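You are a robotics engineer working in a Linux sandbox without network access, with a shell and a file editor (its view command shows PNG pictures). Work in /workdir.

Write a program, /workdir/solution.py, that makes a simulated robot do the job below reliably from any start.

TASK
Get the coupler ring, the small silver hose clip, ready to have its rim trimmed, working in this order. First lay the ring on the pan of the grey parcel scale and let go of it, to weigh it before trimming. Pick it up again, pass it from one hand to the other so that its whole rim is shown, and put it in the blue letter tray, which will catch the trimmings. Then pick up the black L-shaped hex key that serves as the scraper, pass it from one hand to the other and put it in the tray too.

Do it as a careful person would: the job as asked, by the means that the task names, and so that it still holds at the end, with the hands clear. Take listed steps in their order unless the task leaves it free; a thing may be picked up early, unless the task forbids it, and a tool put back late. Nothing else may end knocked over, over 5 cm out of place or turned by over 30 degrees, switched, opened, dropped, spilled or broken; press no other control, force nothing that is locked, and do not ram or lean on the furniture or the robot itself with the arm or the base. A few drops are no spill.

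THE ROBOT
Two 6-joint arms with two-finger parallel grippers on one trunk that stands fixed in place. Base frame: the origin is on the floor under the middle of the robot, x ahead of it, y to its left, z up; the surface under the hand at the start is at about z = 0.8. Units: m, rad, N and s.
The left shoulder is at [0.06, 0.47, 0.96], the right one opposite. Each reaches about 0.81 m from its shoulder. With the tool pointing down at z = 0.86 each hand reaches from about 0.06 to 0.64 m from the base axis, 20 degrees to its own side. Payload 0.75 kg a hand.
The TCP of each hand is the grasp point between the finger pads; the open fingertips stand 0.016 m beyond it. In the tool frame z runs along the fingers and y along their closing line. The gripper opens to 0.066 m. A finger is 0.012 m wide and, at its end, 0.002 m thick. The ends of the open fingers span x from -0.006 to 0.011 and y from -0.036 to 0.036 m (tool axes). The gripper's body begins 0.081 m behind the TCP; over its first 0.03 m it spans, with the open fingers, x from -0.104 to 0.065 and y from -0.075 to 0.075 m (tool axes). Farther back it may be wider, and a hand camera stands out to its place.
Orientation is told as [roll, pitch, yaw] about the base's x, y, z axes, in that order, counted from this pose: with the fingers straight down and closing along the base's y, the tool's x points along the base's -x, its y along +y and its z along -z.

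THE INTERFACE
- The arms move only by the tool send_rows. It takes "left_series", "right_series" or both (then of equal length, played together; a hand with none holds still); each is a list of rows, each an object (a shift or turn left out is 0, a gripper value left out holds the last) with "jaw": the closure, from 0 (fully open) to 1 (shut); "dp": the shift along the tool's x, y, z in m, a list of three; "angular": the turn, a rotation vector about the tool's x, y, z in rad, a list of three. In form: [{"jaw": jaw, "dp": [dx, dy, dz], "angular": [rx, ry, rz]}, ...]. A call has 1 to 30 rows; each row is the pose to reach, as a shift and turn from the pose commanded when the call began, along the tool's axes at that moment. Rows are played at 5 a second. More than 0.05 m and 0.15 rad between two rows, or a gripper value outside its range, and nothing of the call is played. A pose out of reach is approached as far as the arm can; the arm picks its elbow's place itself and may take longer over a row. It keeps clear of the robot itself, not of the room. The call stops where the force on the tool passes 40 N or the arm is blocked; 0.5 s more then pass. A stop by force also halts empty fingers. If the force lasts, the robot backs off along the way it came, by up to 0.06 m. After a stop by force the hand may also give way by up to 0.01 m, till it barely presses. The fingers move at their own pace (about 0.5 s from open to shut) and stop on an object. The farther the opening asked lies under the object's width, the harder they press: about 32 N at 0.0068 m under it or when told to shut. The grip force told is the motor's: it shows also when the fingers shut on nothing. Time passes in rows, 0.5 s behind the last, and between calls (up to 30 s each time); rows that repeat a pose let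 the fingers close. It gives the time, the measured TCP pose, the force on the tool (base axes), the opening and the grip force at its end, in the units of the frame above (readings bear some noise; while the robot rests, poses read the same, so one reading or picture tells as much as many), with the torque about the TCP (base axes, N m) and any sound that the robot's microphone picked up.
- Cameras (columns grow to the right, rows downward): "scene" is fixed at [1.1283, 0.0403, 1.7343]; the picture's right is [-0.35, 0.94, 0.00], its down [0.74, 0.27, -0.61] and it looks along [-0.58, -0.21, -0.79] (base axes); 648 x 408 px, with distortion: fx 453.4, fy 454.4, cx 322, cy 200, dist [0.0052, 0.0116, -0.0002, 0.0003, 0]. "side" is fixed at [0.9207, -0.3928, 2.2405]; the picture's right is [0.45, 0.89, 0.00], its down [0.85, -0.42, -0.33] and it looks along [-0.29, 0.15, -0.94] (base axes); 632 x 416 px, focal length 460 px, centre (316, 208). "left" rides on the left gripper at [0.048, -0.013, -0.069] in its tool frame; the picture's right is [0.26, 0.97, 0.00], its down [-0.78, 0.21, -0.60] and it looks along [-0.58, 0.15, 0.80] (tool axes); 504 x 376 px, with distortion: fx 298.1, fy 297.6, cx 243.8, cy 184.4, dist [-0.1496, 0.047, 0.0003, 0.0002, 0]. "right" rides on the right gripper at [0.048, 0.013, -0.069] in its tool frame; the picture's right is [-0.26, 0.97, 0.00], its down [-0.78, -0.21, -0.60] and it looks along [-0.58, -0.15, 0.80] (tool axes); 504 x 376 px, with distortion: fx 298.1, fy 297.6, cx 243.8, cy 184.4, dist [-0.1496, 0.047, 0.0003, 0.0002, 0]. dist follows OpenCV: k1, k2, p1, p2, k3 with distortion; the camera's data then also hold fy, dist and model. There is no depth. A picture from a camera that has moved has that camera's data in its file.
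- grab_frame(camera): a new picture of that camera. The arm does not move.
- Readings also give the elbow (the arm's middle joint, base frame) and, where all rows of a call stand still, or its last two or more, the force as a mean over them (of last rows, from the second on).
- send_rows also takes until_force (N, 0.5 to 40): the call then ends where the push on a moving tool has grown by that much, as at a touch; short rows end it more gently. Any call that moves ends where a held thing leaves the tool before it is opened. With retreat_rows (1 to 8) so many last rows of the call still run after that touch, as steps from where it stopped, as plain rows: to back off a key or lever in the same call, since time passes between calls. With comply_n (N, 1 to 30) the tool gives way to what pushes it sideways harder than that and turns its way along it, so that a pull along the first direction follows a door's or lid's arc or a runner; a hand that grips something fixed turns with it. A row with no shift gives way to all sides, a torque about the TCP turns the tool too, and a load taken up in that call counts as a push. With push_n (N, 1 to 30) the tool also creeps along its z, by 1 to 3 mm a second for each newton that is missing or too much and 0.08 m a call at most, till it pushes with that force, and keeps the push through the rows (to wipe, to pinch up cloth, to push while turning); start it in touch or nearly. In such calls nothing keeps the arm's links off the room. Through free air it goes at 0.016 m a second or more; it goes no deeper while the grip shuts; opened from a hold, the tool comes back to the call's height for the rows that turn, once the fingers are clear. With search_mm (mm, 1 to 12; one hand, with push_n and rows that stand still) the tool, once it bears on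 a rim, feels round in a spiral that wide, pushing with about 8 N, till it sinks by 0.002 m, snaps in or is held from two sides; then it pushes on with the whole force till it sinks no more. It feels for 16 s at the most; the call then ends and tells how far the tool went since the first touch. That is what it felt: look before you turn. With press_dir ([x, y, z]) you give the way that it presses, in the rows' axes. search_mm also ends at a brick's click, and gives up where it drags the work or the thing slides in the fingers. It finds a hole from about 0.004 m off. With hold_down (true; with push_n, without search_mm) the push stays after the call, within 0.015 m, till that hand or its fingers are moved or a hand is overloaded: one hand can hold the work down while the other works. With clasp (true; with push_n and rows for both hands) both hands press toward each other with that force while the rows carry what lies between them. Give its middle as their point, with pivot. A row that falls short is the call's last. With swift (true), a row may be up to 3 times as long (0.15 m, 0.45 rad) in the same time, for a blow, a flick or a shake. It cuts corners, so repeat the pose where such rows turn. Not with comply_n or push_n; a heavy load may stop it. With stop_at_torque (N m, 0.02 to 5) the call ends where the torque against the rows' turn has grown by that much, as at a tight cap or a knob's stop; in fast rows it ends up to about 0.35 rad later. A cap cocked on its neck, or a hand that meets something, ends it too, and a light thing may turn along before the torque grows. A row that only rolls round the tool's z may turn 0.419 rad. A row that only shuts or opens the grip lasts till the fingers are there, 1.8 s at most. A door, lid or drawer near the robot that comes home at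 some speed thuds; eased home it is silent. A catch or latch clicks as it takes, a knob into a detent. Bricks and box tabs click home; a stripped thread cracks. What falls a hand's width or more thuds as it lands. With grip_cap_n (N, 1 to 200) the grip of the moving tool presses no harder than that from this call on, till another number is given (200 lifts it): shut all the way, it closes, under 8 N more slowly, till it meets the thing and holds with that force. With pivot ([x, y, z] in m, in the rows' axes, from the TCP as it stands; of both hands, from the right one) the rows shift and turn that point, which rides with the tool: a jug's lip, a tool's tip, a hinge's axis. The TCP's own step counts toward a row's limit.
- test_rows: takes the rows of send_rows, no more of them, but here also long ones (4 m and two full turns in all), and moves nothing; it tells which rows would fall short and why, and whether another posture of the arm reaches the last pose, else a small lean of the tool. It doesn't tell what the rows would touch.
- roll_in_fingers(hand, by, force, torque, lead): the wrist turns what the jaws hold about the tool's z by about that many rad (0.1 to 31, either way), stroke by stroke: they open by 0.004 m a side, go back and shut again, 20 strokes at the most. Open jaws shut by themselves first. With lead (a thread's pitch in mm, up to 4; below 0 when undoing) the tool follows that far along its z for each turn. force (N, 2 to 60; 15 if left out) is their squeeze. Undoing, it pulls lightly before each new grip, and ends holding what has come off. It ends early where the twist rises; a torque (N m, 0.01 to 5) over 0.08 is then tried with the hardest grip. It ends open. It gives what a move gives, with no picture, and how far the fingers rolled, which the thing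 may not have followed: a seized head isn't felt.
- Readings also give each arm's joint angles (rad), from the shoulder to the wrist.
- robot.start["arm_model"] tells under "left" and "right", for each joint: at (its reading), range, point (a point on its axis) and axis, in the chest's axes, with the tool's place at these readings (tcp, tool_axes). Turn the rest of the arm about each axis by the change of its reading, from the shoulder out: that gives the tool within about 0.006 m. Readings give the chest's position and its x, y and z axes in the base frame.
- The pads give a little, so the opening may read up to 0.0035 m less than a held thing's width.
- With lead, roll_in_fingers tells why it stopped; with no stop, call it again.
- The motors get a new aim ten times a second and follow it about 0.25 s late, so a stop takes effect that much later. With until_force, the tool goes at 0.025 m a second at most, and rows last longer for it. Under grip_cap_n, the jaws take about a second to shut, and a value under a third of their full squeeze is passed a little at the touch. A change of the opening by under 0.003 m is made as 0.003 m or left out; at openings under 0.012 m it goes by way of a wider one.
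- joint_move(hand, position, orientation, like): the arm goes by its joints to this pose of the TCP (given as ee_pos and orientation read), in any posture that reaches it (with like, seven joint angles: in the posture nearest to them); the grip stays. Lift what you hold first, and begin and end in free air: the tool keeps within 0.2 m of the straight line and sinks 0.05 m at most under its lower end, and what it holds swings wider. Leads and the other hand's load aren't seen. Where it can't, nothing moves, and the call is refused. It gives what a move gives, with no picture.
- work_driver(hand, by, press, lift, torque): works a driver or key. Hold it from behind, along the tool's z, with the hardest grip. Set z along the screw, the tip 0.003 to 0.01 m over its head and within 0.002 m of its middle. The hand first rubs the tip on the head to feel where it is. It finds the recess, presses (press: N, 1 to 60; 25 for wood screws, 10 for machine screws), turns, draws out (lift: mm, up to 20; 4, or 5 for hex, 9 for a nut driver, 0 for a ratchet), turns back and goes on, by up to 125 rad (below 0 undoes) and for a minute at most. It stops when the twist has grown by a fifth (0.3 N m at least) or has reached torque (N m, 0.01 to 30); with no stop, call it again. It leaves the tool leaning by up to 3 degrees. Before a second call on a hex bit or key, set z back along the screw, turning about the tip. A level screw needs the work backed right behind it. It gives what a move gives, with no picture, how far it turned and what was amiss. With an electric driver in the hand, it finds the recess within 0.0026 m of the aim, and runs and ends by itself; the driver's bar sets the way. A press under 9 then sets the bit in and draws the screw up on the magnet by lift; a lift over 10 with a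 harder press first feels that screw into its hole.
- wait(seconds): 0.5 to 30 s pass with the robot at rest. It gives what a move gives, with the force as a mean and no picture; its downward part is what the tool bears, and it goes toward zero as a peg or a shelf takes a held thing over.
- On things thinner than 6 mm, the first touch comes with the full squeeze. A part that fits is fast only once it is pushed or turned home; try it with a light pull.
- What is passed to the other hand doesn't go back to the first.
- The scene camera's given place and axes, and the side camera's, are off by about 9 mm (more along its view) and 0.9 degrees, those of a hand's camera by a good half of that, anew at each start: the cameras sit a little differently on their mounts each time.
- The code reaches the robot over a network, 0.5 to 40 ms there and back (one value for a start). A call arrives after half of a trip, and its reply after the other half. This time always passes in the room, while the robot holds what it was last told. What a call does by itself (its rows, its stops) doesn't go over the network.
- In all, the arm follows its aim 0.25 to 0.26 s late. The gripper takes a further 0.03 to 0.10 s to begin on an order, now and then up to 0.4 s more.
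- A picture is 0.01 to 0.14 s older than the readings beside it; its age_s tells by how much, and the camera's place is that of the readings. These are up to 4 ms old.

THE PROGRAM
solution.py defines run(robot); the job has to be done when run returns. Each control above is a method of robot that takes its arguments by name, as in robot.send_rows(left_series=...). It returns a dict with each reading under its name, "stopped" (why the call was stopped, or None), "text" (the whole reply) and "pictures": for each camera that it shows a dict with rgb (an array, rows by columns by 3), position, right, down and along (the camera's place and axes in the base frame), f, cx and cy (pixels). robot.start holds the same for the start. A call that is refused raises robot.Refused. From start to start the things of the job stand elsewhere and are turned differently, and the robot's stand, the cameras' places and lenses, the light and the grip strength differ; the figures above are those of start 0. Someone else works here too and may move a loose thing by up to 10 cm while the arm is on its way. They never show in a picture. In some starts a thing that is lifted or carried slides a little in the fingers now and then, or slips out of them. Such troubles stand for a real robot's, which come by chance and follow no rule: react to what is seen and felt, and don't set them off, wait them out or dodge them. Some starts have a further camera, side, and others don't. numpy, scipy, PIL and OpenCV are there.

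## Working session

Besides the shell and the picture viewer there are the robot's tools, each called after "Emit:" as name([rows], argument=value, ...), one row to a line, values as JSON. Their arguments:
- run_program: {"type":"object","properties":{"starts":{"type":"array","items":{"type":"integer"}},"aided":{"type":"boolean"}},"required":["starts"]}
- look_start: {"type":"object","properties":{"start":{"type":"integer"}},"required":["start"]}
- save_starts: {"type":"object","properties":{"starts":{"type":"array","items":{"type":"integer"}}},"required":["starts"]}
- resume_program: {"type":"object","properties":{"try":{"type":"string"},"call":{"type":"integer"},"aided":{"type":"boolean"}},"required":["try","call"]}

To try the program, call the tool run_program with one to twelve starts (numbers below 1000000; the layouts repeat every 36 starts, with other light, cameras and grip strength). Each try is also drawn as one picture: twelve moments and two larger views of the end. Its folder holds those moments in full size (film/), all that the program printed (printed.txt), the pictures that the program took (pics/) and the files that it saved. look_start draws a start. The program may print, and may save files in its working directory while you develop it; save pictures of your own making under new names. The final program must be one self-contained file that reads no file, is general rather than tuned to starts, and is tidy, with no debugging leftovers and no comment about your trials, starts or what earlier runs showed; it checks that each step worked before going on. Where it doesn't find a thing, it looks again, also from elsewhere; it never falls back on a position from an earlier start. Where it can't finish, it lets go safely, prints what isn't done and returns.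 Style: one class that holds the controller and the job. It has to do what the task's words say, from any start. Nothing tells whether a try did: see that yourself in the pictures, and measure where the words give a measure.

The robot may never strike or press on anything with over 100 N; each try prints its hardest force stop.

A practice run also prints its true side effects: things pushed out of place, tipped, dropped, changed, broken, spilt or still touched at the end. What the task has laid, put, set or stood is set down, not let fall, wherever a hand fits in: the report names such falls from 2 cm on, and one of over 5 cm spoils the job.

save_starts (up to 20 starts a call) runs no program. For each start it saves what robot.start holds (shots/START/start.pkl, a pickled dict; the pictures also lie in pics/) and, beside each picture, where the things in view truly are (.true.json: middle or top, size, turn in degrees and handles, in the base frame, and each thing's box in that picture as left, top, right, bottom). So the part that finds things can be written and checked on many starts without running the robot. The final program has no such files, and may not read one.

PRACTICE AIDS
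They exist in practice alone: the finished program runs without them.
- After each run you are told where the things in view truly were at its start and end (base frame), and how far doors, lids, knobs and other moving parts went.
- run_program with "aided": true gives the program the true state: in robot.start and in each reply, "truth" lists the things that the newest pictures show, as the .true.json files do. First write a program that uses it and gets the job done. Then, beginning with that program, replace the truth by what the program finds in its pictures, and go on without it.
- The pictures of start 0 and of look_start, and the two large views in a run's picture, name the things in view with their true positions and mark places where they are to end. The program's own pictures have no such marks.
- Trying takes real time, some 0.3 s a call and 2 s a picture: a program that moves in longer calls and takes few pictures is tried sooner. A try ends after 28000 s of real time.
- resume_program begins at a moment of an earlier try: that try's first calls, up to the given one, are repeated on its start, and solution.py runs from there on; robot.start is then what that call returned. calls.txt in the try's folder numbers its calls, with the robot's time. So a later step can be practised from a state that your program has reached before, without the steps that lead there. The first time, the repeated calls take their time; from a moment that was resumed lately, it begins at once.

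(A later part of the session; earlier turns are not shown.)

```bash
cd /workdir && cat src/a_geometry.py src/a_kinematics.py src/b_vision.py
```

```text
"""Weighs the hose clip, then passes it and the hex key from hand to hand into the letter tray.

Poses are 4x4 matrices in the base frame; units are m, rad, N and s. The fixed camera gives rough
places, and each hand's own camera guides its fingers over the last centimetres.
"""
from itertools import product
from types import SimpleNamespace

import cv2
import numpy as np
from scipy.ndimage import gaussian_filter1d, map_coordinates
from scipy.spatial import cKDTree
from scipy.spatial.transform import Rotation

HANDS = ("left", "right")
OTHER = {"left": "right", "right": "left"}
SIDE = {"left": 1, "right": -1}
UP = np.array([0.0, 0.0, 1.0])

# The arms.
SHOULDER = {"left": np.array([0.06, 0.47, 0.96]), "right": np.array([0.06, -0.47, 0.96])}
UPPER_ARM, FOREARM, WRIST_TO_TCP = 0.3059, 0.3, 0.1997
MAX_STRETCH = 0.6025
FINGERS_DOWN = np.diag([-1.0, 1.0, -1.0])
FULL_OPENING = 0.066
TIP_Z = 0.0166
PAD_X = (-0.00115, 0.00865)
PAD_MIDDLE = 0.0035
PLATE_EDGE, PLATE_Z = 0.178, 0.828
# How far an aim has to lead each joint to move it up (first row) and down against its friction.
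JOINT_LAG = np.array([[0.004, 0.033, 0.012, 0.007, 0.005, 0.004], [-0.003, 0.0, -0.005, -0.006, -0.008, -0.004]])
LAG_SPREAD = np.array([0.005, 0.025, 0.01, 0.008, 0.008, 0.01])
JOINT_TOPS = np.array([np.inf, np.inf, -0.1, 3.03, 2.19, 3.03])

# The things.
TABLE_Z = 0.8
RING_RADIUS, RING_WALL, RING_BAND, RING_HEIGHT = 0.0203, 0.0009, 0.009, 0.012
KEY_LONG, KEY_SHORT, KEY_BEND, KEY_THICK = 0.0925, 0.0335, 0.007, 0.005
SCALE_SIZE = np.array([0.22, 0.17, 0.018])
TRAY_SIZE = np.array([0.343, 0.251, 0.065])
TRAY_FLOOR = 0.004
PAN_MIDDLE, PAN_HALF = np.array([0.018, 0.0, 0.0]), np.array([0.07, 0.073])
TRAY_INNER_HALF = np.array([0.165, 0.12])
KEY_GIVER_AT, KEY_RECEIVER_AT = 0.017, 0.052
KEY_ROLL = np.pi / 6

# The job.
MEETING_POINT = np.array([0.42, 0.0, 0.97])
CARRY_X, CARRY_Z = 0.37, 0.925
DOWN_STEP = 0.004
TOO_COSTLY = 30
ATTEMPTS = 12


# ---------------------------------------------------------------- geometry

def unit(vector):
    vector = np.asarray(vector, float)
    return vector / (np.linalg.norm(vector, axis=-1, keepdims=True) + 1e-12)


def turn(x=0.0, y=0.0, z=0.0):
    return Rotation.from_rotvec([x, y, z]).as_matrix()


def rotation_vector(rotation):
    return Rotation.from_matrix(rotation).as_rotvec()


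def pose_of(position=(0, 0, 0), rotation=np.eye(3)):
    """One pose, or many from many positions or rotations."""
    pose = np.zeros(np.broadcast_shapes(np.shape(position)[:-1], np.shape(rotation)[:-2]) + (4, 4))
    pose[..., :3, :3], pose[..., :3, 3], pose[..., 3, 3] = rotation, position, 1
    return pose


def shifted(pose, shift):
    """The pose moved along the base's axes."""
    return pose_of(pose[..., :3, 3] + shift, pose[..., :3, :3])


def to_base(pose, points):
    origin = pose[:3, 3] if pose.ndim == 2 else pose[:, None, :3, 3]
    return np.asarray(points) @ np.swapaxes(pose[..., :3, :3], -1, -2) + origin


def to_local(pose, points):
    return (np.asarray(points) - pose[:3, 3]) @ pose[:3, :3]


def distance(pose, other):
    return np.linalg.norm(pose[:3, 3] - other[:3, 3])


def angle_between(poses, other):
    trace = (poses[..., :3, :3] * other[:3, :3]).sum((-1, -2))
    return np.arccos(np.clip((trace - 1) / 2, -1, 1))


def yaw_of(vector):
    return np.arctan2(vector[1], vector[0])


def levelled(pose, pivot):
    """The pose, turned about a point the shortest way that stands its z axis upright."""
    normal = pose[:3, 2] * np.sign(pose[2, 2])
    rotation = turn(*unit(np.cross(normal, UP)) * np.arccos(min(normal[2], 1.0)))
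    return pose_of(pivot + rotation @ (pose[:3, 3] - pivot), rotation @ pose[:3, :3])


def beyond(pose, half, points):
    """How far points lie outside an oblong about a pose; below zero inside it."""
    return (np.abs(to_local(pose, points)[..., :2]) - half).max(-1)


def excess(value, scale):
    """A cost that is zero up to zero and 1 at the scale."""
    return (np.maximum(value, 0) / scale) ** 2


def grid(*axes):
    return np.stack(np.meshgrid(*axes, indexing="ij"), -1).reshape(-1, len(axes))


def span(half, step):
    count = int(round(half / step))
    return np.arange(-count, count + 1) * step


def nearest_first(half, step):
    return np.array(sorted(span(half, step), key=abs))


# ---------------------------------------------------------------- the arms
# Joint angles: waist, upper arm's rise, elbow, forearm roll, wrist bend, hand roll.

def wrist_vector(hand, poses):
    return poses[..., :3, 3] - WRIST_TO_TCP * poses[..., :3, 2] - SHOULDER[hand]


def joints_for(hand, poses):
    """Joint angles, elbow up, for one tool pose or many."""
    def angle_about(axis, start, end):
        return np.arctan2((np.cross(start, end) * axis).sum(-1), (start * end).sum(-1))

    wrist, fingers = wrist_vector(hand, poses), poses[..., :3, 2]
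    waist = np.arctan2(wrist[..., 1], wrist[..., 0])
    rise = np.arcsin(unit(wrist)[..., 2])
    length = np.clip(np.linalg.norm(wrist, axis=-1), 0.05, UPPER_ARM + FOREARM - 1e-6)
    upper = rise + np.arccos((UPPER_ARM ** 2 + length ** 2 - FOREARM ** 2) / (2 * UPPER_ARM * length))
    fore = rise - np.arccos((FOREARM ** 2 + length ** 2 - UPPER_ARM ** 2) / (2 * FOREARM * length))
    forearm = np.stack([np.cos(waist) * np.cos(fore), np.sin(waist) * np.cos(fore), np.sin(fore)], -1)
    hinge = unit(np.cross(forearm, fingers))
    return np.stack([waist, upper, fore - upper, angle_about(forearm, np.cross(UP, wrist), hinge),
                     np.arccos(np.clip((forearm * fingers).sum(-1), -1, 1)),
                     angle_about(fingers, hinge, poses[..., :3, 1])], -1)


def pose_for(hand, joints):
    waist, upper, elbow, forearm_roll, bend, roll = joints
    upper_arm = turn(z=waist) @ turn(y=-upper)
    forearm = upper_arm @ turn(y=-elbow)
    tool = forearm @ turn(x=forearm_roll) @ turn(y=bend + np.pi / 2) @ turn(z=roll)
    return pose_of(SHOULDER[hand] + UPPER_ARM * upper_arm[:, 0] + FOREARM * forearm[:, 0] + WRIST_TO_TCP * tool[:, 2], tool)


def pulled_in(hand, pose, stretch=MAX_STRETCH):
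    """The pose, drawn level towards the shoulder as far as the arm needs to reach it."""
    wrist = wrist_vector(hand, pose)
    level = wrist * [1, 1, 0]
    over = np.linalg.norm(level) - np.sqrt(max(stretch ** 2 - wrist[2] ** 2, 0.0))
    return shifted(pose, -unit(level) * max(over, 0.0))


def tool_rotation(heading, tilt=0.0, lean=0.0):
    """Fingers down with the camera behind them, tilted towards the heading, leant to its left."""
    return turn(z=heading) @ turn(y=-tilt) @ turn(x=lean) @ FINGERS_DOWN


def strain(hand, poses):
    """The cost of tool poses near or past the arm's limits."""
    joints = joints_for(hand, poses)
    stretch = np.linalg.norm(wrist_vector(hand, poses), axis=-1)
    return (excess(stretch - 0.585, 0.012) + excess(stretch - 0.599, 0.0007) + excess(0.27 - stretch, 0.01)
            + excess(np.abs(joints[..., 3]) - 2.2, 0.1) + excess(np.abs(joints[..., 5]) - 2.6, 0.06)
            + excess(joints[..., 4] - 2.0, 0.03) + excess(0.35 - joints[..., 4], 0.04))


def joint_path(hand, start, goal):
    """Joint angles along the way: straight if the tool turns little, else evenly in the joints."""
    share = np.linspace(0, 1, 61)[:, None]
    if angle_between(start, goal) > 0.35 or distance(start, goal) > 0.2:
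        return joints_for(hand, start) * (1 - share) + joints_for(hand, goal) * share
    turns = Rotation.from_rotvec(share * rotation_vector(goal[:3, :3] @ start[:3, :3].T)).as_matrix()
    return joints_for(hand, pose_of(start[:3, 3] * (1 - share) + goal[:3, 3] * share, turns @ start[:3, :3]))


def rows_along(start, poses):
    """Poses for the rows that follow a dense way from the start, slowing down towards its end."""
    rows = [start]
    for pose in poses:
        left = distance(pose, poses[-1]) + 0.3 * angle_between(pose, poses[-1])
        size = max(distance(pose, rows[-1]) / 0.03, angle_between(pose, rows[-1]) / 0.09)
        if size > np.clip(left / 0.08, 0.4, 1) or pose is poses[-1]:
            step, parts = np.linalg.inv(rows[-1]) @ pose, int(size / 1.6) + 1
            rows += [rows[-1] @ pose_of(step[:3, 3] * share, turn(*rotation_vector(step[:3, :3]) * share))
                     for share in np.arange(1, parts + 1) / parts]
    return rows[1:]


def finger_points(opening):
    """Points on the fingers' surfaces, in the tool frame; the first four are the tips."""
    return np.array([[x, side * (opening / 2 + 0.002 + 0.43 * back), TIP_Z - back]
                     for back in (0, 0.015, 0.03, 0.045) for side in (-1, 1)
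                     for x in (PAD_X[0] - 0.35 * back, PAD_X[1] + 0.2 * back)])


BODY_POINTS = np.vstack([grid([-0.03, 0.03], span(0.075, 0.015), [-0.081]),
                         grid([-0.104, -0.085, -0.065, 0.048, 0.065], [-0.022, 0, 0.022], [-0.081]),
                         grid([-0.104, 0.065], [-0.022, 0.022], [-0.111]),
                         grid([0.04, 0.056], [-0.02, 0, 0.02], [-0.062])])


# ---------------------------------------------------------------- pictures

def make_view(picture, mount=None):
    """A picture with its camera; mount corrects the camera's pose in its own frame."""
    axes = np.column_stack([picture["right"], picture["down"], picture["along"]])
    pose = pose_of(picture["position"], Rotation.from_matrix(axes).as_matrix())
    rgb = np.asarray(picture["rgb"], np.float32)
    return SimpleNamespace(
        rgb=rgb, light=(rgb.max(2) + rgb.mean(2)) / 2, free=np.ones(rgb.shape[:2], np.float32),
        pose=pose if mount is None else pose @ mount,
        focal=np.array([picture["f"], picture.get("fy", picture["f"])]),
        centre=np.array([picture["cx"], picture["cy"]]), dist=picture.get("dist", (0, 0)))


def through_lens(view, x, y, z):
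    """Columns and rows of points given in the camera's frame."""
    x, y = x / np.maximum(z, 1e-3), y / np.maximum(z, 1e-3)
    r2 = np.minimum(x * x + y * y, 2.0)
    bend = 1 + r2 * (float(view.dist[0]) + r2 * float(view.dist[1]))
    return tuple(flat * bend * float(focal) + float(centre) for flat, focal, centre in zip((x, y), view.focal, view.centre))


def project(view, points):
    return np.stack(through_lens(view, *np.moveaxis(to_local(view.pose, points), -1, 0)), -1)


def pixel_size(view, point):
    return np.linalg.norm(point - view.pose[:3, 3]) / view.focal[0]


def sample(image, pixels, order=1):
    return map_coordinates(image, [pixels[..., 1], pixels[..., 0]], order=order)


def blurred(image, sigma):
    return cv2.GaussianBlur(image, (0, 0), sigma)


def gradient_of(image):
    return cv2.Sobel(image, -1, 1, 0, scale=0.125) + 1j * cv2.Sobel(image, -1, 0, 1, scale=0.125)


def edge_field(image, free, signed):
    """Edge normals as a complex image whose length tends to 1 where they stand out of the grain.

    Unsigned, it has the doubled angle and answers to thin lines as well as to steps.
    """
    smooth = blurred(image, 0.7)
    field = gradient_of(smooth)
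    if not signed:
        xx, xy, yy = (cv2.Sobel(smooth, -1, 2 - k, k, scale=0.25) for k in range(3))
        field = field ** 2 + 1.5 * (xx - yy + 2j * xy) * (xx + yy)
    size = np.abs(field) if signed else np.sqrt(np.abs(field))
    grain = 2 * np.median(size[free > 0]) + 0.6 if free.any() else 1.0
    contrast = np.hypot(cv2.dilate(size, np.ones((3, 3))), grain)
    return field / contrast ** (1 if signed else 2) * cv2.erode(free, np.ones((5, 5)))


def flatten(view, image, plane, half, step):
    """The image as it lies on the xy plane of a pose (rows along x), and where it is seen."""
    xs, ys = span(half[0], step), span(half[1], step)
    points = to_base(plane, grid(xs, ys, [0.0])).reshape(len(xs), len(ys), 3)
    pixels = project(view, points).astype(np.float32)
    flat = cv2.remap(image, pixels, None, cv2.INTER_LINEAR, borderMode=cv2.BORDER_REPLICATE)
    return flat, cv2.remap(view.free, pixels, None, cv2.INTER_NEAREST), points


def correlate(image, kernel):
    return cv2.filter2D(np.float32(image), -1, np.float32(kernel), borderType=cv2.BORDER_CONSTANT)


def peaks(score, count, gap):
    """Indices of the highest places of a score image, at least gap pixels apart."""
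    score, found = score.copy(), []
    for _ in range(count):
        row, column = np.unravel_index(score.argmax(), score.shape)
        found.append((row, column))
        cv2.circle(score, (int(column), int(row)), int(gap), -9.0, -1)
    return found


# ---------------------------------------------------------------- outlines
# An outline is a set of points on a thing's edges and, for each, a second point just outside it
# in the picture. It is given in the thing's own frame, for an eye at a place in that frame.

RING_RIMS = np.array([[(RING_RADIUS + RING_WALL) * np.cos(angle), (RING_RADIUS + RING_WALL) * np.sin(angle), z]
                      for z in (-RING_BAND / 2, RING_BAND / 2) for angle in np.radians(np.arange(0, 360, 20))])
HOUSING = (grid([0.0207, 0.0277], [-0.008, 0.008], [-0.0047, 0.0047]), grid([0.0215, 0.0275], [0.009, 0.0145], [-0.003, 0.003]))


def seen_from(eye, points, tangents, outward):
    across = unit(np.cross(tangents, points - eye))
    return points, points + 1e-4 * across * np.sign((across * outward).sum(1))[:, None]


def finger_corners(side, opening):
    """One finger's outline in the tool frame: inner root, the tip's two ends, outer root."""
    y = side * opening / 2
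    inner, outer = np.array([PAD_X[0], y, TIP_Z]), np.array([PAD_X[1], y + side * 0.002, TIP_Z])
    return [inner + 0.03 * np.array([-0.348, side * 0.093, -1]), inner, np.array([PAD_X[1], y, TIP_Z]),
            outer, outer + 0.022 * np.array([0.203, side * 0.429, -1])]


def finger_outline(eye, opening):
    parts = []
    for side in (-1, 1):
        root, inner, tip, outer, back = finger_corners(side, opening)
        for start, end, outward in ((root, inner, (-1, -side, 0)), (inner, tip, (0, -side, 1)),
                                    (outer, back, (0, side, 1))):
            points = start + np.linspace(0.12, 0.88, 10)[:, None] * (end - start)
            parts.append(seen_from(eye, points, end - start, np.array(outward)))
    return tuple(np.vstack(part) for part in zip(*parts))


def ring_outline(eye):
    """The ring lies about its middle, with its axis along z."""
    angles = np.linspace(0, 2 * np.pi, 48, endpoint=False)
    outward = np.column_stack([np.cos(angles), np.sin(angles), 0 * angles])
    rise = np.sign(eye[2]) * RING_BAND / 2 * UP
    near = outward @ eye > RING_RADIUS
    lower = outward * (RING_RADIUS + np.where(near, 0.5, -0.5)[:, None] * RING_WALL) - rise
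    at_rim = lower + (eye - lower) * (2 * rise[2] / (eye[2] + rise[2]))
    shown = near | (np.hypot(at_rim[:, 0], at_rim[:, 1]) < RING_RADIUS - 0.0015)
    shown &= np.linalg.norm(np.cross(unit(lower - eye), unit(outward * RING_RADIUS + rise - eye)), axis=1) > 0.012
    points = np.vstack([outward * RING_RADIUS + rise, lower[shown]])
    outward = np.vstack([outward, outward[shown]])
    return seen_from(eye, points, np.cross(UP, outward), outward)


def key_axis(step=0.003):
    """The key's middle line: from its straight end along x, then round the bend along y."""
    long = np.arange(0, KEY_LONG - KEY_BEND, step)
    arc = np.linspace(0, np.pi / 2, 5)
    short = np.linspace(KEY_BEND + step, KEY_SHORT, 9)
    x = np.r_[long, KEY_LONG - KEY_BEND * (1 - np.sin(arc)), KEY_LONG + 0 * short]
    return np.column_stack([x, np.r_[0 * long, KEY_BEND * (1 - np.cos(arc)), short], 0 * x])


def key_outline(eye):
    axis = key_axis()
    tangents = unit(np.gradient(axis, axis=0))
    across = unit(np.cross(tangents, axis - eye))
    points, outward = [axis[1:-1] + s * 0.54 * KEY_THICK * across[1:-1] for s in (-1, 1)], [-across[1:-1], across[1:-1]]
    for end, way in ((0, -1), (-1, 1)):
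        beyond = unit(np.cross(across[end], axis[end] - eye))
        beyond *= np.sign(beyond @ tangents[end]) * way
        bulge = beyond - tangents[end] * (beyond @ tangents[end])
        points.append(axis[end] + 0.48 * KEY_THICK * unit(bulge) + span(0.0008, 0.0004)[:, None] * across[end])
        outward.append(np.tile(beyond, (5, 1)))
    points = np.vstack(points)
    return points, points + 1e-4 * np.vstack(outward)


def box_outline(eye, size, heights):
    """The silhouette of a box on z = 0 with sides of these heights, without its corners."""
    parts = []
    for (axis, way), height in zip(product((0, 1), (-1, 1)), heights):
        outward, along = np.eye(3)[axis] * way, np.eye(3)[1 - axis]
        points = outward * size[axis] / 2 + np.linspace(-1, 1, 20)[:, None] * along * (size[1 - axis] / 2 - 0.02)
        facing = outward @ eye > size[axis] / 2
        parts.append(seen_from(eye, points + (0 if facing else height) * UP, along, outward))
    return tuple(np.vstack(part) for part in zip(*parts))


def scale_outline(eye):
    return box_outline(eye, SCALE_SIZE, [SCALE_SIZE[2]] * 4)


def tray_outline(eye):
    return box_outline(eye, TRAY_SIZE, [TRAY_FLOOR] + [TRAY_SIZE[2]] * 3)


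def outline_pixels(view, pose, outline):
    points, outside = outline(to_local(pose, view.pose[:3, 3]))
    pixels = project(view, to_base(pose, points))
    return points, pixels, unit(project(view, to_base(pose, outside)) - pixels)


def edge_match(field, pixels, normals, signed):
    """How well an edge field agrees with outward normals: brighter outside if signed, else either way."""
    normals = normals[..., 0] + 1j * normals[..., 1]
    return (sample(field, pixels) * np.conj(normals if signed else normals ** 2)).real


def best_shift(view, outline, poses, shifts, signed):
    """One of the poses, shifted to where its outline lies best on the picture's edges; small shifts win ties."""
    field = edge_field(view.light, view.free, signed)
    middle = to_base(poses[0], outline_pixels(view, poses[0], outline)[0].mean(0))
    field = blurred(np.dstack([field.real, field.imag]), max(0.7, 0.0007 / pixel_size(view, middle)))
    size, scores = (shifts ** 2).sum(1), []
    parts = np.array_split(np.float32(shifts @ view.pose[:3, :3]), len(shifts) // 1000 + 1)
    for pose in poses:
        points, _, normals = outline_pixels(view, pose, outline)
        points = np.float32(to_local(view.pose, to_base(pose, points)))
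        normals = (normals @ [1, 1j]) ** (1 if signed else 2)
        weights = np.float32(np.column_stack([normals.real, normals.imag])).ravel() / len(normals)
        matches = [cv2.remap(field, *through_lens(view, *(part.T[:, :, None] + points.T[:, None])), cv2.INTER_LINEAR)
                   .reshape(len(part), -1) @ weights for part in parts]
        scores.append(np.concatenate(matches) * (1 - 0.2 * size / size.max()))
    which, where = np.unravel_index(np.argmax(scores), np.shape(scores))
    return shifted(poses[which], shifts[where])


def fit_outline(view, outline, pose, spread, reaches, signed, image=None, expected=None):
    """Fits a pose to the edges near its outline; spread tells how far it may be from the expected one.

    The result has the pose, the share of the outline that is in view and how well that share is borne out.
    """
    field = edge_field(view.light if image is None else image, view.free, signed)
    expected = pose if expected is None else expected
    stiffness = 1 / np.asarray(spread) ** 2
    for reach in reaches:
        points, pixels, normals = outline_pixels(view, pose, outline)
        steps = span(reach + 2, 0.5)
        match = edge_match(field, pixels[:, None] + steps[:, None] * normals[:, None], normals[:, None], signed)
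        match = gaussian_filter1d(match, 2.0, axis=1)
        best = np.clip((match * np.exp(-0.3 * (steps / reach) ** 2)).argmax(1), 1, len(steps) - 2)
        before, at, after = (match[np.arange(len(best)), best + k] for k in (-1, 0, 1))
        between = np.clip((after - before) / np.maximum(4 * at - 2 * before - 2 * after, 1e-6), -2, 2)
        targets = pixels + (steps[best] + 0.5 * between)[:, None] * normals
        strength = np.clip(at, 0, 1) ** 2
        for _ in range(4):
            pixels = project(view, to_base(pose, points))
            misses = ((targets - pixels) * normals).sum(1)
            nudges = [np.tile(axis, (len(points), 1)) for axis in np.eye(3)] + [np.cross(axis, points) for axis in np.eye(3)]
            slopes = np.array([((project(view, to_base(pose, points + 1e-4 * nudge)) - pixels) * normals).sum(1) * 1e4
                               for nudge in nudges])
            weights = strength / (1 + (2.5 * misses / reach) ** 2) ** 2 / max(1.0, reach / 2) ** 2
            back = np.linalg.inv(pose) @ expected
            step = np.linalg.solve(slopes * weights @ slopes.T + np.diag(stiffness),
                                   slopes @ (weights * misses) + stiffness * np.r_[back[:3, 3], rotation_vector(back[:3, :3])])
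            pose = pose @ pose_of(step[:3], turn(*step[3:]))
    points, pixels, normals = outline_pixels(view, pose, outline)
    shown = sample(cv2.erode(view.free, np.ones((5, 5))), pixels, 0) > 0
    match = edge_match(field, pixels[:, None] + span(1, 1)[:, None] * normals[:, None], normals[:, None], signed)
    return SimpleNamespace(pose=pose, shown=shown.mean(), support=match.max(1)[shown].mean() if shown.any() else 0.0,
                           points=points, match=match.max(1) * shown)


def mask_fingers(view, tool, opening):
    """Marks the hand's own fingers as not seen."""
    for side in (-1, 1):
        root, inner, tip, outer, back = finger_corners(side, opening)
        steps = np.linspace(0, 1, 12)[:, None]
        border = np.vstack([inner + (root - inner) * 2.2 * steps[::-1], tip, outer + (back - outer) * 3 * steps])
        pixels = project(view, to_base(tool, border))
        height, width = view.free.shape
        polygon = np.int32(np.clip(np.vstack([pixels, [width / 2 + side * width, 2 * height]]), -4000, 4000))
        cv2.fillPoly(view.free, [polygon], 0.0)
        cv2.polylines(view.free, [polygon], True, 0.0, 5)


def camera_mount(picture, tool, opening):
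    """The correction of a hand camera's pose that puts the fingers where the picture shows them."""
    view = make_view(picture)
    frame = pose_of(view.pose[:3, 3], tool[:3, :3])
    origin = to_local(tool, frame[:3, 3])

    def outline(eye):
        return tuple(part - origin for part in finger_outline(eye + origin, opening))

    guess = best_shift(view, outline, [frame], grid(*[span(0.015, 0.001)] * 3), True)
    fit = fit_outline(view, outline, guess, [0.005] * 3 + [0.006] * 3, (5, 3, 2, 2), True, expected=frame)
    fit.mount = np.linalg.inv(view.pose) @ frame @ np.linalg.inv(fit.pose) @ view.pose
    return fit
```

```bash
cd /workdir && cat src/c_finders.py src/d_grips.py
```

```text
# ---------------------------------------------------------------- finding things

def search_step(view, plane):
    return np.clip(pixel_size(view, plane[:3, 3]) * 0.75, 0.0006, 0.0015)


def ring_candidates(view, plane, half, count):
    """Likely poses of a ring whose middle lies about on the plane, with their scores."""
    step = search_step(view, plane)
    x, y = np.meshgrid(*[span(RING_RADIUS + 10 * step, step)] * 2, indexing="ij")
    off = (np.hypot(x, y) - RING_RADIUS) / step
    band = np.exp(-off ** 2 / 6) - 0.3 * np.exp(-off ** 2 / 40)
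    kernel = band * np.exp(2j * np.arctan2(x, y)) / band.clip(0).sum()
    flat, seen, points = flatten(view, view.light, plane, half, step)
    field = edge_field(flat, seen, False)
    score = correlate(field.real, kernel.real) + correlate(field.imag, kernel.imag)
    return [(pose_of(points[at], plane[:3, :3]), score[at]) for at in peaks(score, count, 0.025 / step)]


def tumbled_ring_candidates(view, plane, half, count):
    """Likely poses of a ring that leans on something or stands on its edge, where edges of all directions crowd."""
    flat, seen, points = flatten(view, view.light, shifted(plane, 0.012 * UP), half, 0.001)
    field = edge_field(flat, seen, False)
    crowd = blurred(np.abs(field), 11) - np.hypot(blurred(field.real, 11), blurred(field.imag, 11))
    stands = [pose_of([0, 0, RING_RADIUS * np.sin(tilt) + RING_HEIGHT / 2 * np.cos(tilt) - 0.018], turn(z=yaw) @ turn(x=tilt))
              for tilt, yaws in ((0.45, np.linspace(0, 2 * np.pi, 10)), (np.pi / 2, np.linspace(0, np.pi, 25))) for yaw in yaws[1:]]
    shifts = grid(span(0.02, 0.0015), span(0.02, 0.0015), span(0.008, 0.008))
    return [(best_shift(view, ring_outline, shifted(np.array(stands), points[at]), shifts, False), crowd[at])
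            for at in peaks(crowd, count, 35)]


def housing_turn(view, ring, trust=0.0):
    """The ring's pose, turned so that x points to its screw housing and y to the screw's head.

    With trust, the given turn is kept unless another one fits the edges better by that much.
    """
    field = edge_field(view.light, view.free, False)
    band = cv2.convexHull(np.int32(project(view, to_base(ring, RING_RIMS))))
    outside = cv2.fillConvexPoly(np.ones_like(view.free), band, 0.0)
    field *= cv2.erode(outside, np.ones((3, 3)))
    turns, scores = [], []
    for angle, flip in product(np.radians(np.arange(-180, 180, 4)), (0, np.pi)):
        turns.append(pose_of(rotation=turn(z=angle) @ turn(x=flip)))
        pixels, normals = map(np.vstack, zip(*(hull_edges(project(view, to_base(ring @ turns[-1], part))) for part in HOUSING)))
        match = edge_match(field, pixels[:, None] + span(1, 1)[:, None] * normals[:, None], normals[:, None], False)
        scores.append(match.max(1).mean() / (0.3 + sample(outside, pixels, 0).mean()) + trust * (abs(angle) < 0.3))
    return ring @ turns[np.argmax(scores)]


def hull_edges(pixels):
    """Points along the convex hull of pixels, and its normals there."""
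    corners = cv2.convexHull(np.float32(pixels))[:, 0]
    sides = np.roll(corners, -1, 0) - corners
    ends = np.cumsum(np.linalg.norm(sides, axis=1))
    along = np.arange(0, ends[-1], 1.0)
    side = np.searchsorted(ends, along)
    return corners[side] + sides[side] - unit(sides)[side] * (ends[side] - along)[:, None], unit(sides)[side, ::-1] * [1, -1]


def key_candidates(view, plane, half, count):
    """Likely poses of a key that lies about on the plane, on either of its sides, with their scores.

    A key is a black line that stops at its ends; parts of it may be lost against a dark ground.
    """
    step = max(search_step(view, plane), 0.001)
    flat, seen, points = flatten(view, view.rgb.max(2), plane, np.add(half, 0.09), step)
    flat = blurred(flat, 0.6)
    disc = cv2.getStructuringElement(cv2.MORPH_ELLIPSE, (int(0.006 / step) * 2 + 1,) * 2)
    around = cv2.morphologyEx(flat, cv2.MORPH_CLOSE, disc)
    ground = np.percentile(flat[seen > 0], 75) + 1 if seen.any() else 255
    line = np.clip(3.3 * (1 - flat / (around + 1)) - 0.5, 0, 1) * np.clip(5 * around / ground - 1.2, 0, 1) * seen
    bare = (1 - line) * np.clip(5 * flat / ground - 1.8, 0, 1) * seen
    maybe = np.maximum(cv2.dilate(line, np.ones((3, 3))), 0.3 * (1 - seen))
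    order = np.argsort(-np.where(beyond(plane, half, points) < 0, line, -1), axis=None)
    seeds = order[:np.clip((line > 0.3).sum(), 100, 12000)]
    middle = np.array([KEY_LONG / 2, 0, 0])
    evidence, gaps = line - bare, np.array([0.007, 0.012, 0.017])

    def mean_at(image, frame, xs, ys):
        offsets = np.int32(np.round((grid(xs, ys, [0.0]) - middle) @ frame.T / step))
        return image.take(seeds[:, None] + offsets[:, 0] * image.shape[1] + offsets[:, 1], mode="clip").mean(1)

    frames = [turn(z=yaw) @ turn(x=flip) for yaw, flip in product(np.radians(np.arange(0, 360, 3)), (0, np.pi))]
    along, scores = np.linspace(0.002, KEY_LONG - 0.004, 14), []
    for frame in frames:
        score = (0.72 * mean_at(evidence, frame, along, [0.0])
                 + 0.28 * mean_at(evidence, frame, [KEY_LONG], np.linspace(0.01, KEY_SHORT - 0.002, 5))
                 - mean_at(line, frame, along[:-2:2], [-0.009, 0.009]))
        for xs, ys in ((-gaps, [0.0]), (KEY_LONG + gaps, [0.0]), ([KEY_LONG], KEY_SHORT + gaps)):
            score = score * (1 - 0.8 * mean_at(maybe, frame, xs, ys))
        scores.append(score)
    best, which = np.full(flat.shape, -1.0), np.zeros(flat.shape, int)
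    best.flat[seeds], which.flat[seeds] = np.max(scores, 0), np.argmax(scores, 0)
    return [(pose_of(points[at], plane[:3, :3] @ frames[which[at]]) @ pose_of(-middle), max(best[at], 0.0))
            for at in peaks(best, count, 0.02 / step)]


def refit(view, thing, guesses, slack, tilts):
    """Fits a thing that lies within slack of one of the guessed poses, tilted about its axes by about tilts.

    The first guess is the likeliest, so another one has to fit the better the farther it is turned from that.
    """
    along = unit(to_base(guesses[0], thing.middle) - view.pose[:3, 3])
    right = unit(np.cross(view.pose[:3, 1], along))
    shifts = grid(span(slack, 0.0015), span(slack, 0.0015), span(slack, 0.004)) @ [right, np.cross(along, right), along]
    turns = [pose_of(thing.middle, turn(z=angle)) @ pose_of(-thing.middle) for angle in thing.turns]
    fits = []
    for choice, guess in enumerate(guesses):
        start = best_shift(view, thing.outline, guess @ turns, shifts, thing.signed)
        fit = fit_outline(view, thing.outline, start, [slack / 2] * 3 + list(tilts), (6, 3, 2), thing.signed, expected=guess)
        fit.choice, fit.doubt = choice, 0.04 * (choice > 0) + 0.05 * angle_between(guess, guesses[0])
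        fits.append(fit)
    return max(fits, key=lambda fit: fit.support * fit.shown ** 0.5 - fit.doubt)


def box_candidates(view, image, box, plane, half, yaws):
    """Likely poses of a box that stands on the plane, by the edges of its silhouette."""
    step, size = 0.004, 161
    flat, seen, points = flatten(view, blurred(image, 0.7), plane, half, step)
    field = edge_field(flat, seen, box.signed)
    eye, scores = to_local(plane, view.pose[:3, 3]), []
    for yaw in yaws:
        on, outside = (part @ turn(z=yaw).T for part in box.outline(eye @ turn(z=yaw)))
        on, outside = ((eye + (part - eye) * eye[2] / (eye[2] - part[:, 2:]))[:, :2] for part in (on, outside))
        kernel = np.zeros((size, size), complex)
        np.add.at(kernel, tuple(np.clip(np.int32(np.round(on / step)) + size // 2, 0, size - 1).T),
                  (unit(outside - on) @ [1j, 1]) ** (1 if box.signed else 2))
        scores.append(sum(correlate(part(field), blurred(part(kernel).copy(), 1.0)) for part in (np.real, np.imag)))
    scores = np.array(scores)
    best = np.where(beyond(plane, half - 0.22, points) < 0, scores.max(0), -9)
    return [pose_of(points[at], turn(z=yaws[scores[:, at[0], at[1]].argmax()])) for at in peaks(best, 10, 4)]


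def find_box(view, box, centre, half, yaws=np.radians(np.arange(0, 360, 3)), tilt=0.01):
    """The best fit of a box on the table within half of the centre, seen by a camera that may be off by tilt."""
    image = box.image(view)
    spread, reaches = [0.03, 0.03, 0.3 * tilt, tilt, tilt, 0.1], (6, 3, 2) if tilt <= 0.01 else (20, 10, 5, 3, 2)
    poses = box_candidates(view, image, box, pose_of([*centre[:2], TABLE_Z]), np.add(half, 0.22), yaws)
    return max((fit_outline(view, box.outline, pose, spread, reaches, box.signed, image) for pose in poses),
               key=lambda fit: fit.support * fit.shown ** 0.5)


def display_behind(view, scale):
    """The scale's pose, turned so that x points away from the end with the display and the keys."""
    detail = np.abs(gradient_of(blurred(view.light, 0.7)))
    end = grid(np.arange(-0.1, -0.07, 0.002), span(0.065, 0.002), [SCALE_SIZE[2]])
    return max((scale, scale @ pose_of(rotation=turn(z=np.pi))),
               key=lambda pose: np.percentile(sample(detail, project(view, to_base(pose, end))), 75))


def not_blue(view):
    """An image in which blue things are dark, with their slots filled."""
    red, green, blue = np.moveaxis(blurred(view.rgb, 0.6), 2, 0)
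    share = np.clip((blue - (red + green) / 2) / (blue + 15), 0, 0.3)
    return 300 * (0.3 - cv2.morphologyEx(share, cv2.MORPH_CLOSE, np.ones((5, 5))))



# ---------------------------------------------------------------- things and grips

def describe_things():
    """The ring, the key, the scale and the tray; their poses are filled in as they are seen."""
    ring = SimpleNamespace(
        name="ring", outline=ring_outline, candidates=ring_candidates, signed=False, sure=0.15, borne_out=0.35,
        middle=np.zeros(3), pivot=np.zeros(3), height=RING_HEIGHT, widths=(0.036, 0.053), opening=FULL_OPENING,
        tilts=(0.07, 0.07, 0.1), turns=[0.0],
        body=np.vstack([RING_RIMS[::2], [[0, 0, 0], [0.028, 0.014, 0], [0.028, -0.008, 0]]]),
        pose=None, receiver=None, laid=False, roll=0.0, doubted=[])
    key = SimpleNamespace(
        name="key", outline=key_outline, candidates=key_candidates, signed=True, sure=0.42, borne_out=0.45,
        middle=np.array([0.055, 0.008, 0]), pivot=np.array([KEY_GIVER_AT, 0, 0]), height=KEY_THICK,
        widths=(0.003, 0.009), opening=0.024, tilts=(0.06, 0.02, 0.1), turns=span(0.1, 0.05),
        body=np.vstack([key_axis(0.008)[first::2] + (first - 0.5) * KEY_THICK * UP for first in (0, 1)]),
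        pose=None, receiver=None, laid=False, roll=0.0, doubted=[])
    scale = SimpleNamespace(name="scale", outline=scale_outline, image=lambda view: view.light, signed=False,
                            size=SCALE_SIZE, middle=pose_of(PAN_MIDDLE), inner=PAN_HALF, floor=SCALE_SIZE[2], pose=None, surveyor=None)
    tray = SimpleNamespace(name="tray", outline=tray_outline, image=not_blue, signed=True,
                           size=TRAY_SIZE, middle=np.eye(4), inner=TRAY_INNER_HALF, floor=TRAY_FLOOR, pose=None, surveyor=None)
    return ring, key, scale, tray


def standing_grip(point, height, rotation):
    """The tool pose with its pads about a point at this height over a surface, and its tips on that surface."""
    slope = np.abs(rotation[2])
    depth = max((height - (PAD_X[1] - PAD_X[0]) / 2 * slope[0]) / slope[2], 0.0)
    return pose_of(point - rotation @ [PAD_MIDDLE, 0, TIP_Z - depth], rotation)


def housing_angle(ring, closing):
    return np.degrees(np.arccos(np.clip(np.abs(closing @ ring[:3, 0]), 0, 1)))


def ring_grips(ring):
    """Grips across the ring with their costs; the best leave the housing just clear, so a second hand fits too."""
    grips, costs = [], []
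    for heading, tilt in product(np.radians(np.arange(0, 360, 8)), np.radians(np.arange(-25, 55, 5))):
        grips.append(standing_grip(ring[:3, 3], RING_HEIGHT / 2, tool_rotation(heading, tilt)))
        costs.append(np.interp(housing_angle(ring, grips[-1][:3, 1]), [0, 15, 45, 58, 64, 90], [4, 6, 6, 0, 0, 1.5])
                     + (tilt / 0.35) ** 2 + 0.3 * (tilt < 0))
    return np.array(grips), np.array(costs)


def key_grips(key, for_passing):
    """Grips on the key with their costs; for passing, only those at its straight end."""
    places = [([KEY_GIVER_AT, 0, 0], 0)]
    if not for_passing:
        places += [([x, 0, 0], 0) for x in (0.035, 0.055, 0.072)] + [([KEY_LONG, 0.023, 0], 1)]
    grips, costs = [], []
    for (point, axis), back, tilt, lean in product(places, (0, np.pi), span(0.44, 0.088), span(0.26, 0.087)):
        rotation = tool_rotation(yaw_of(key[:3, axis]) + back, tilt, lean)
        grips.append(standing_grip(to_base(key, point), KEY_THICK / 2, rotation))
        costs.append((tilt / 0.25) ** 2 + (lean / 0.12) ** 2 + 2.5 * (back > 0)
                     + (0 if for_passing else 20 * abs(point[0] - 0.055)))
    return np.array(grips), np.array(costs)


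def taking_grips(thing):
    """The receiving hand's grips in the thing's frame, square to its plane and from either side of it."""
    if thing.name == "key":
        return [pose_of([KEY_RECEIVER_AT, 0, 0], turn(z=np.pi) @ turn(x=flip)) for flip in (0, np.pi)]
    return [pose_of(rotation=turn(z=roll) @ turn(x=flip)) for roll in np.radians(np.arange(0, 360, 4)) for flip in (0, np.pi)]
```

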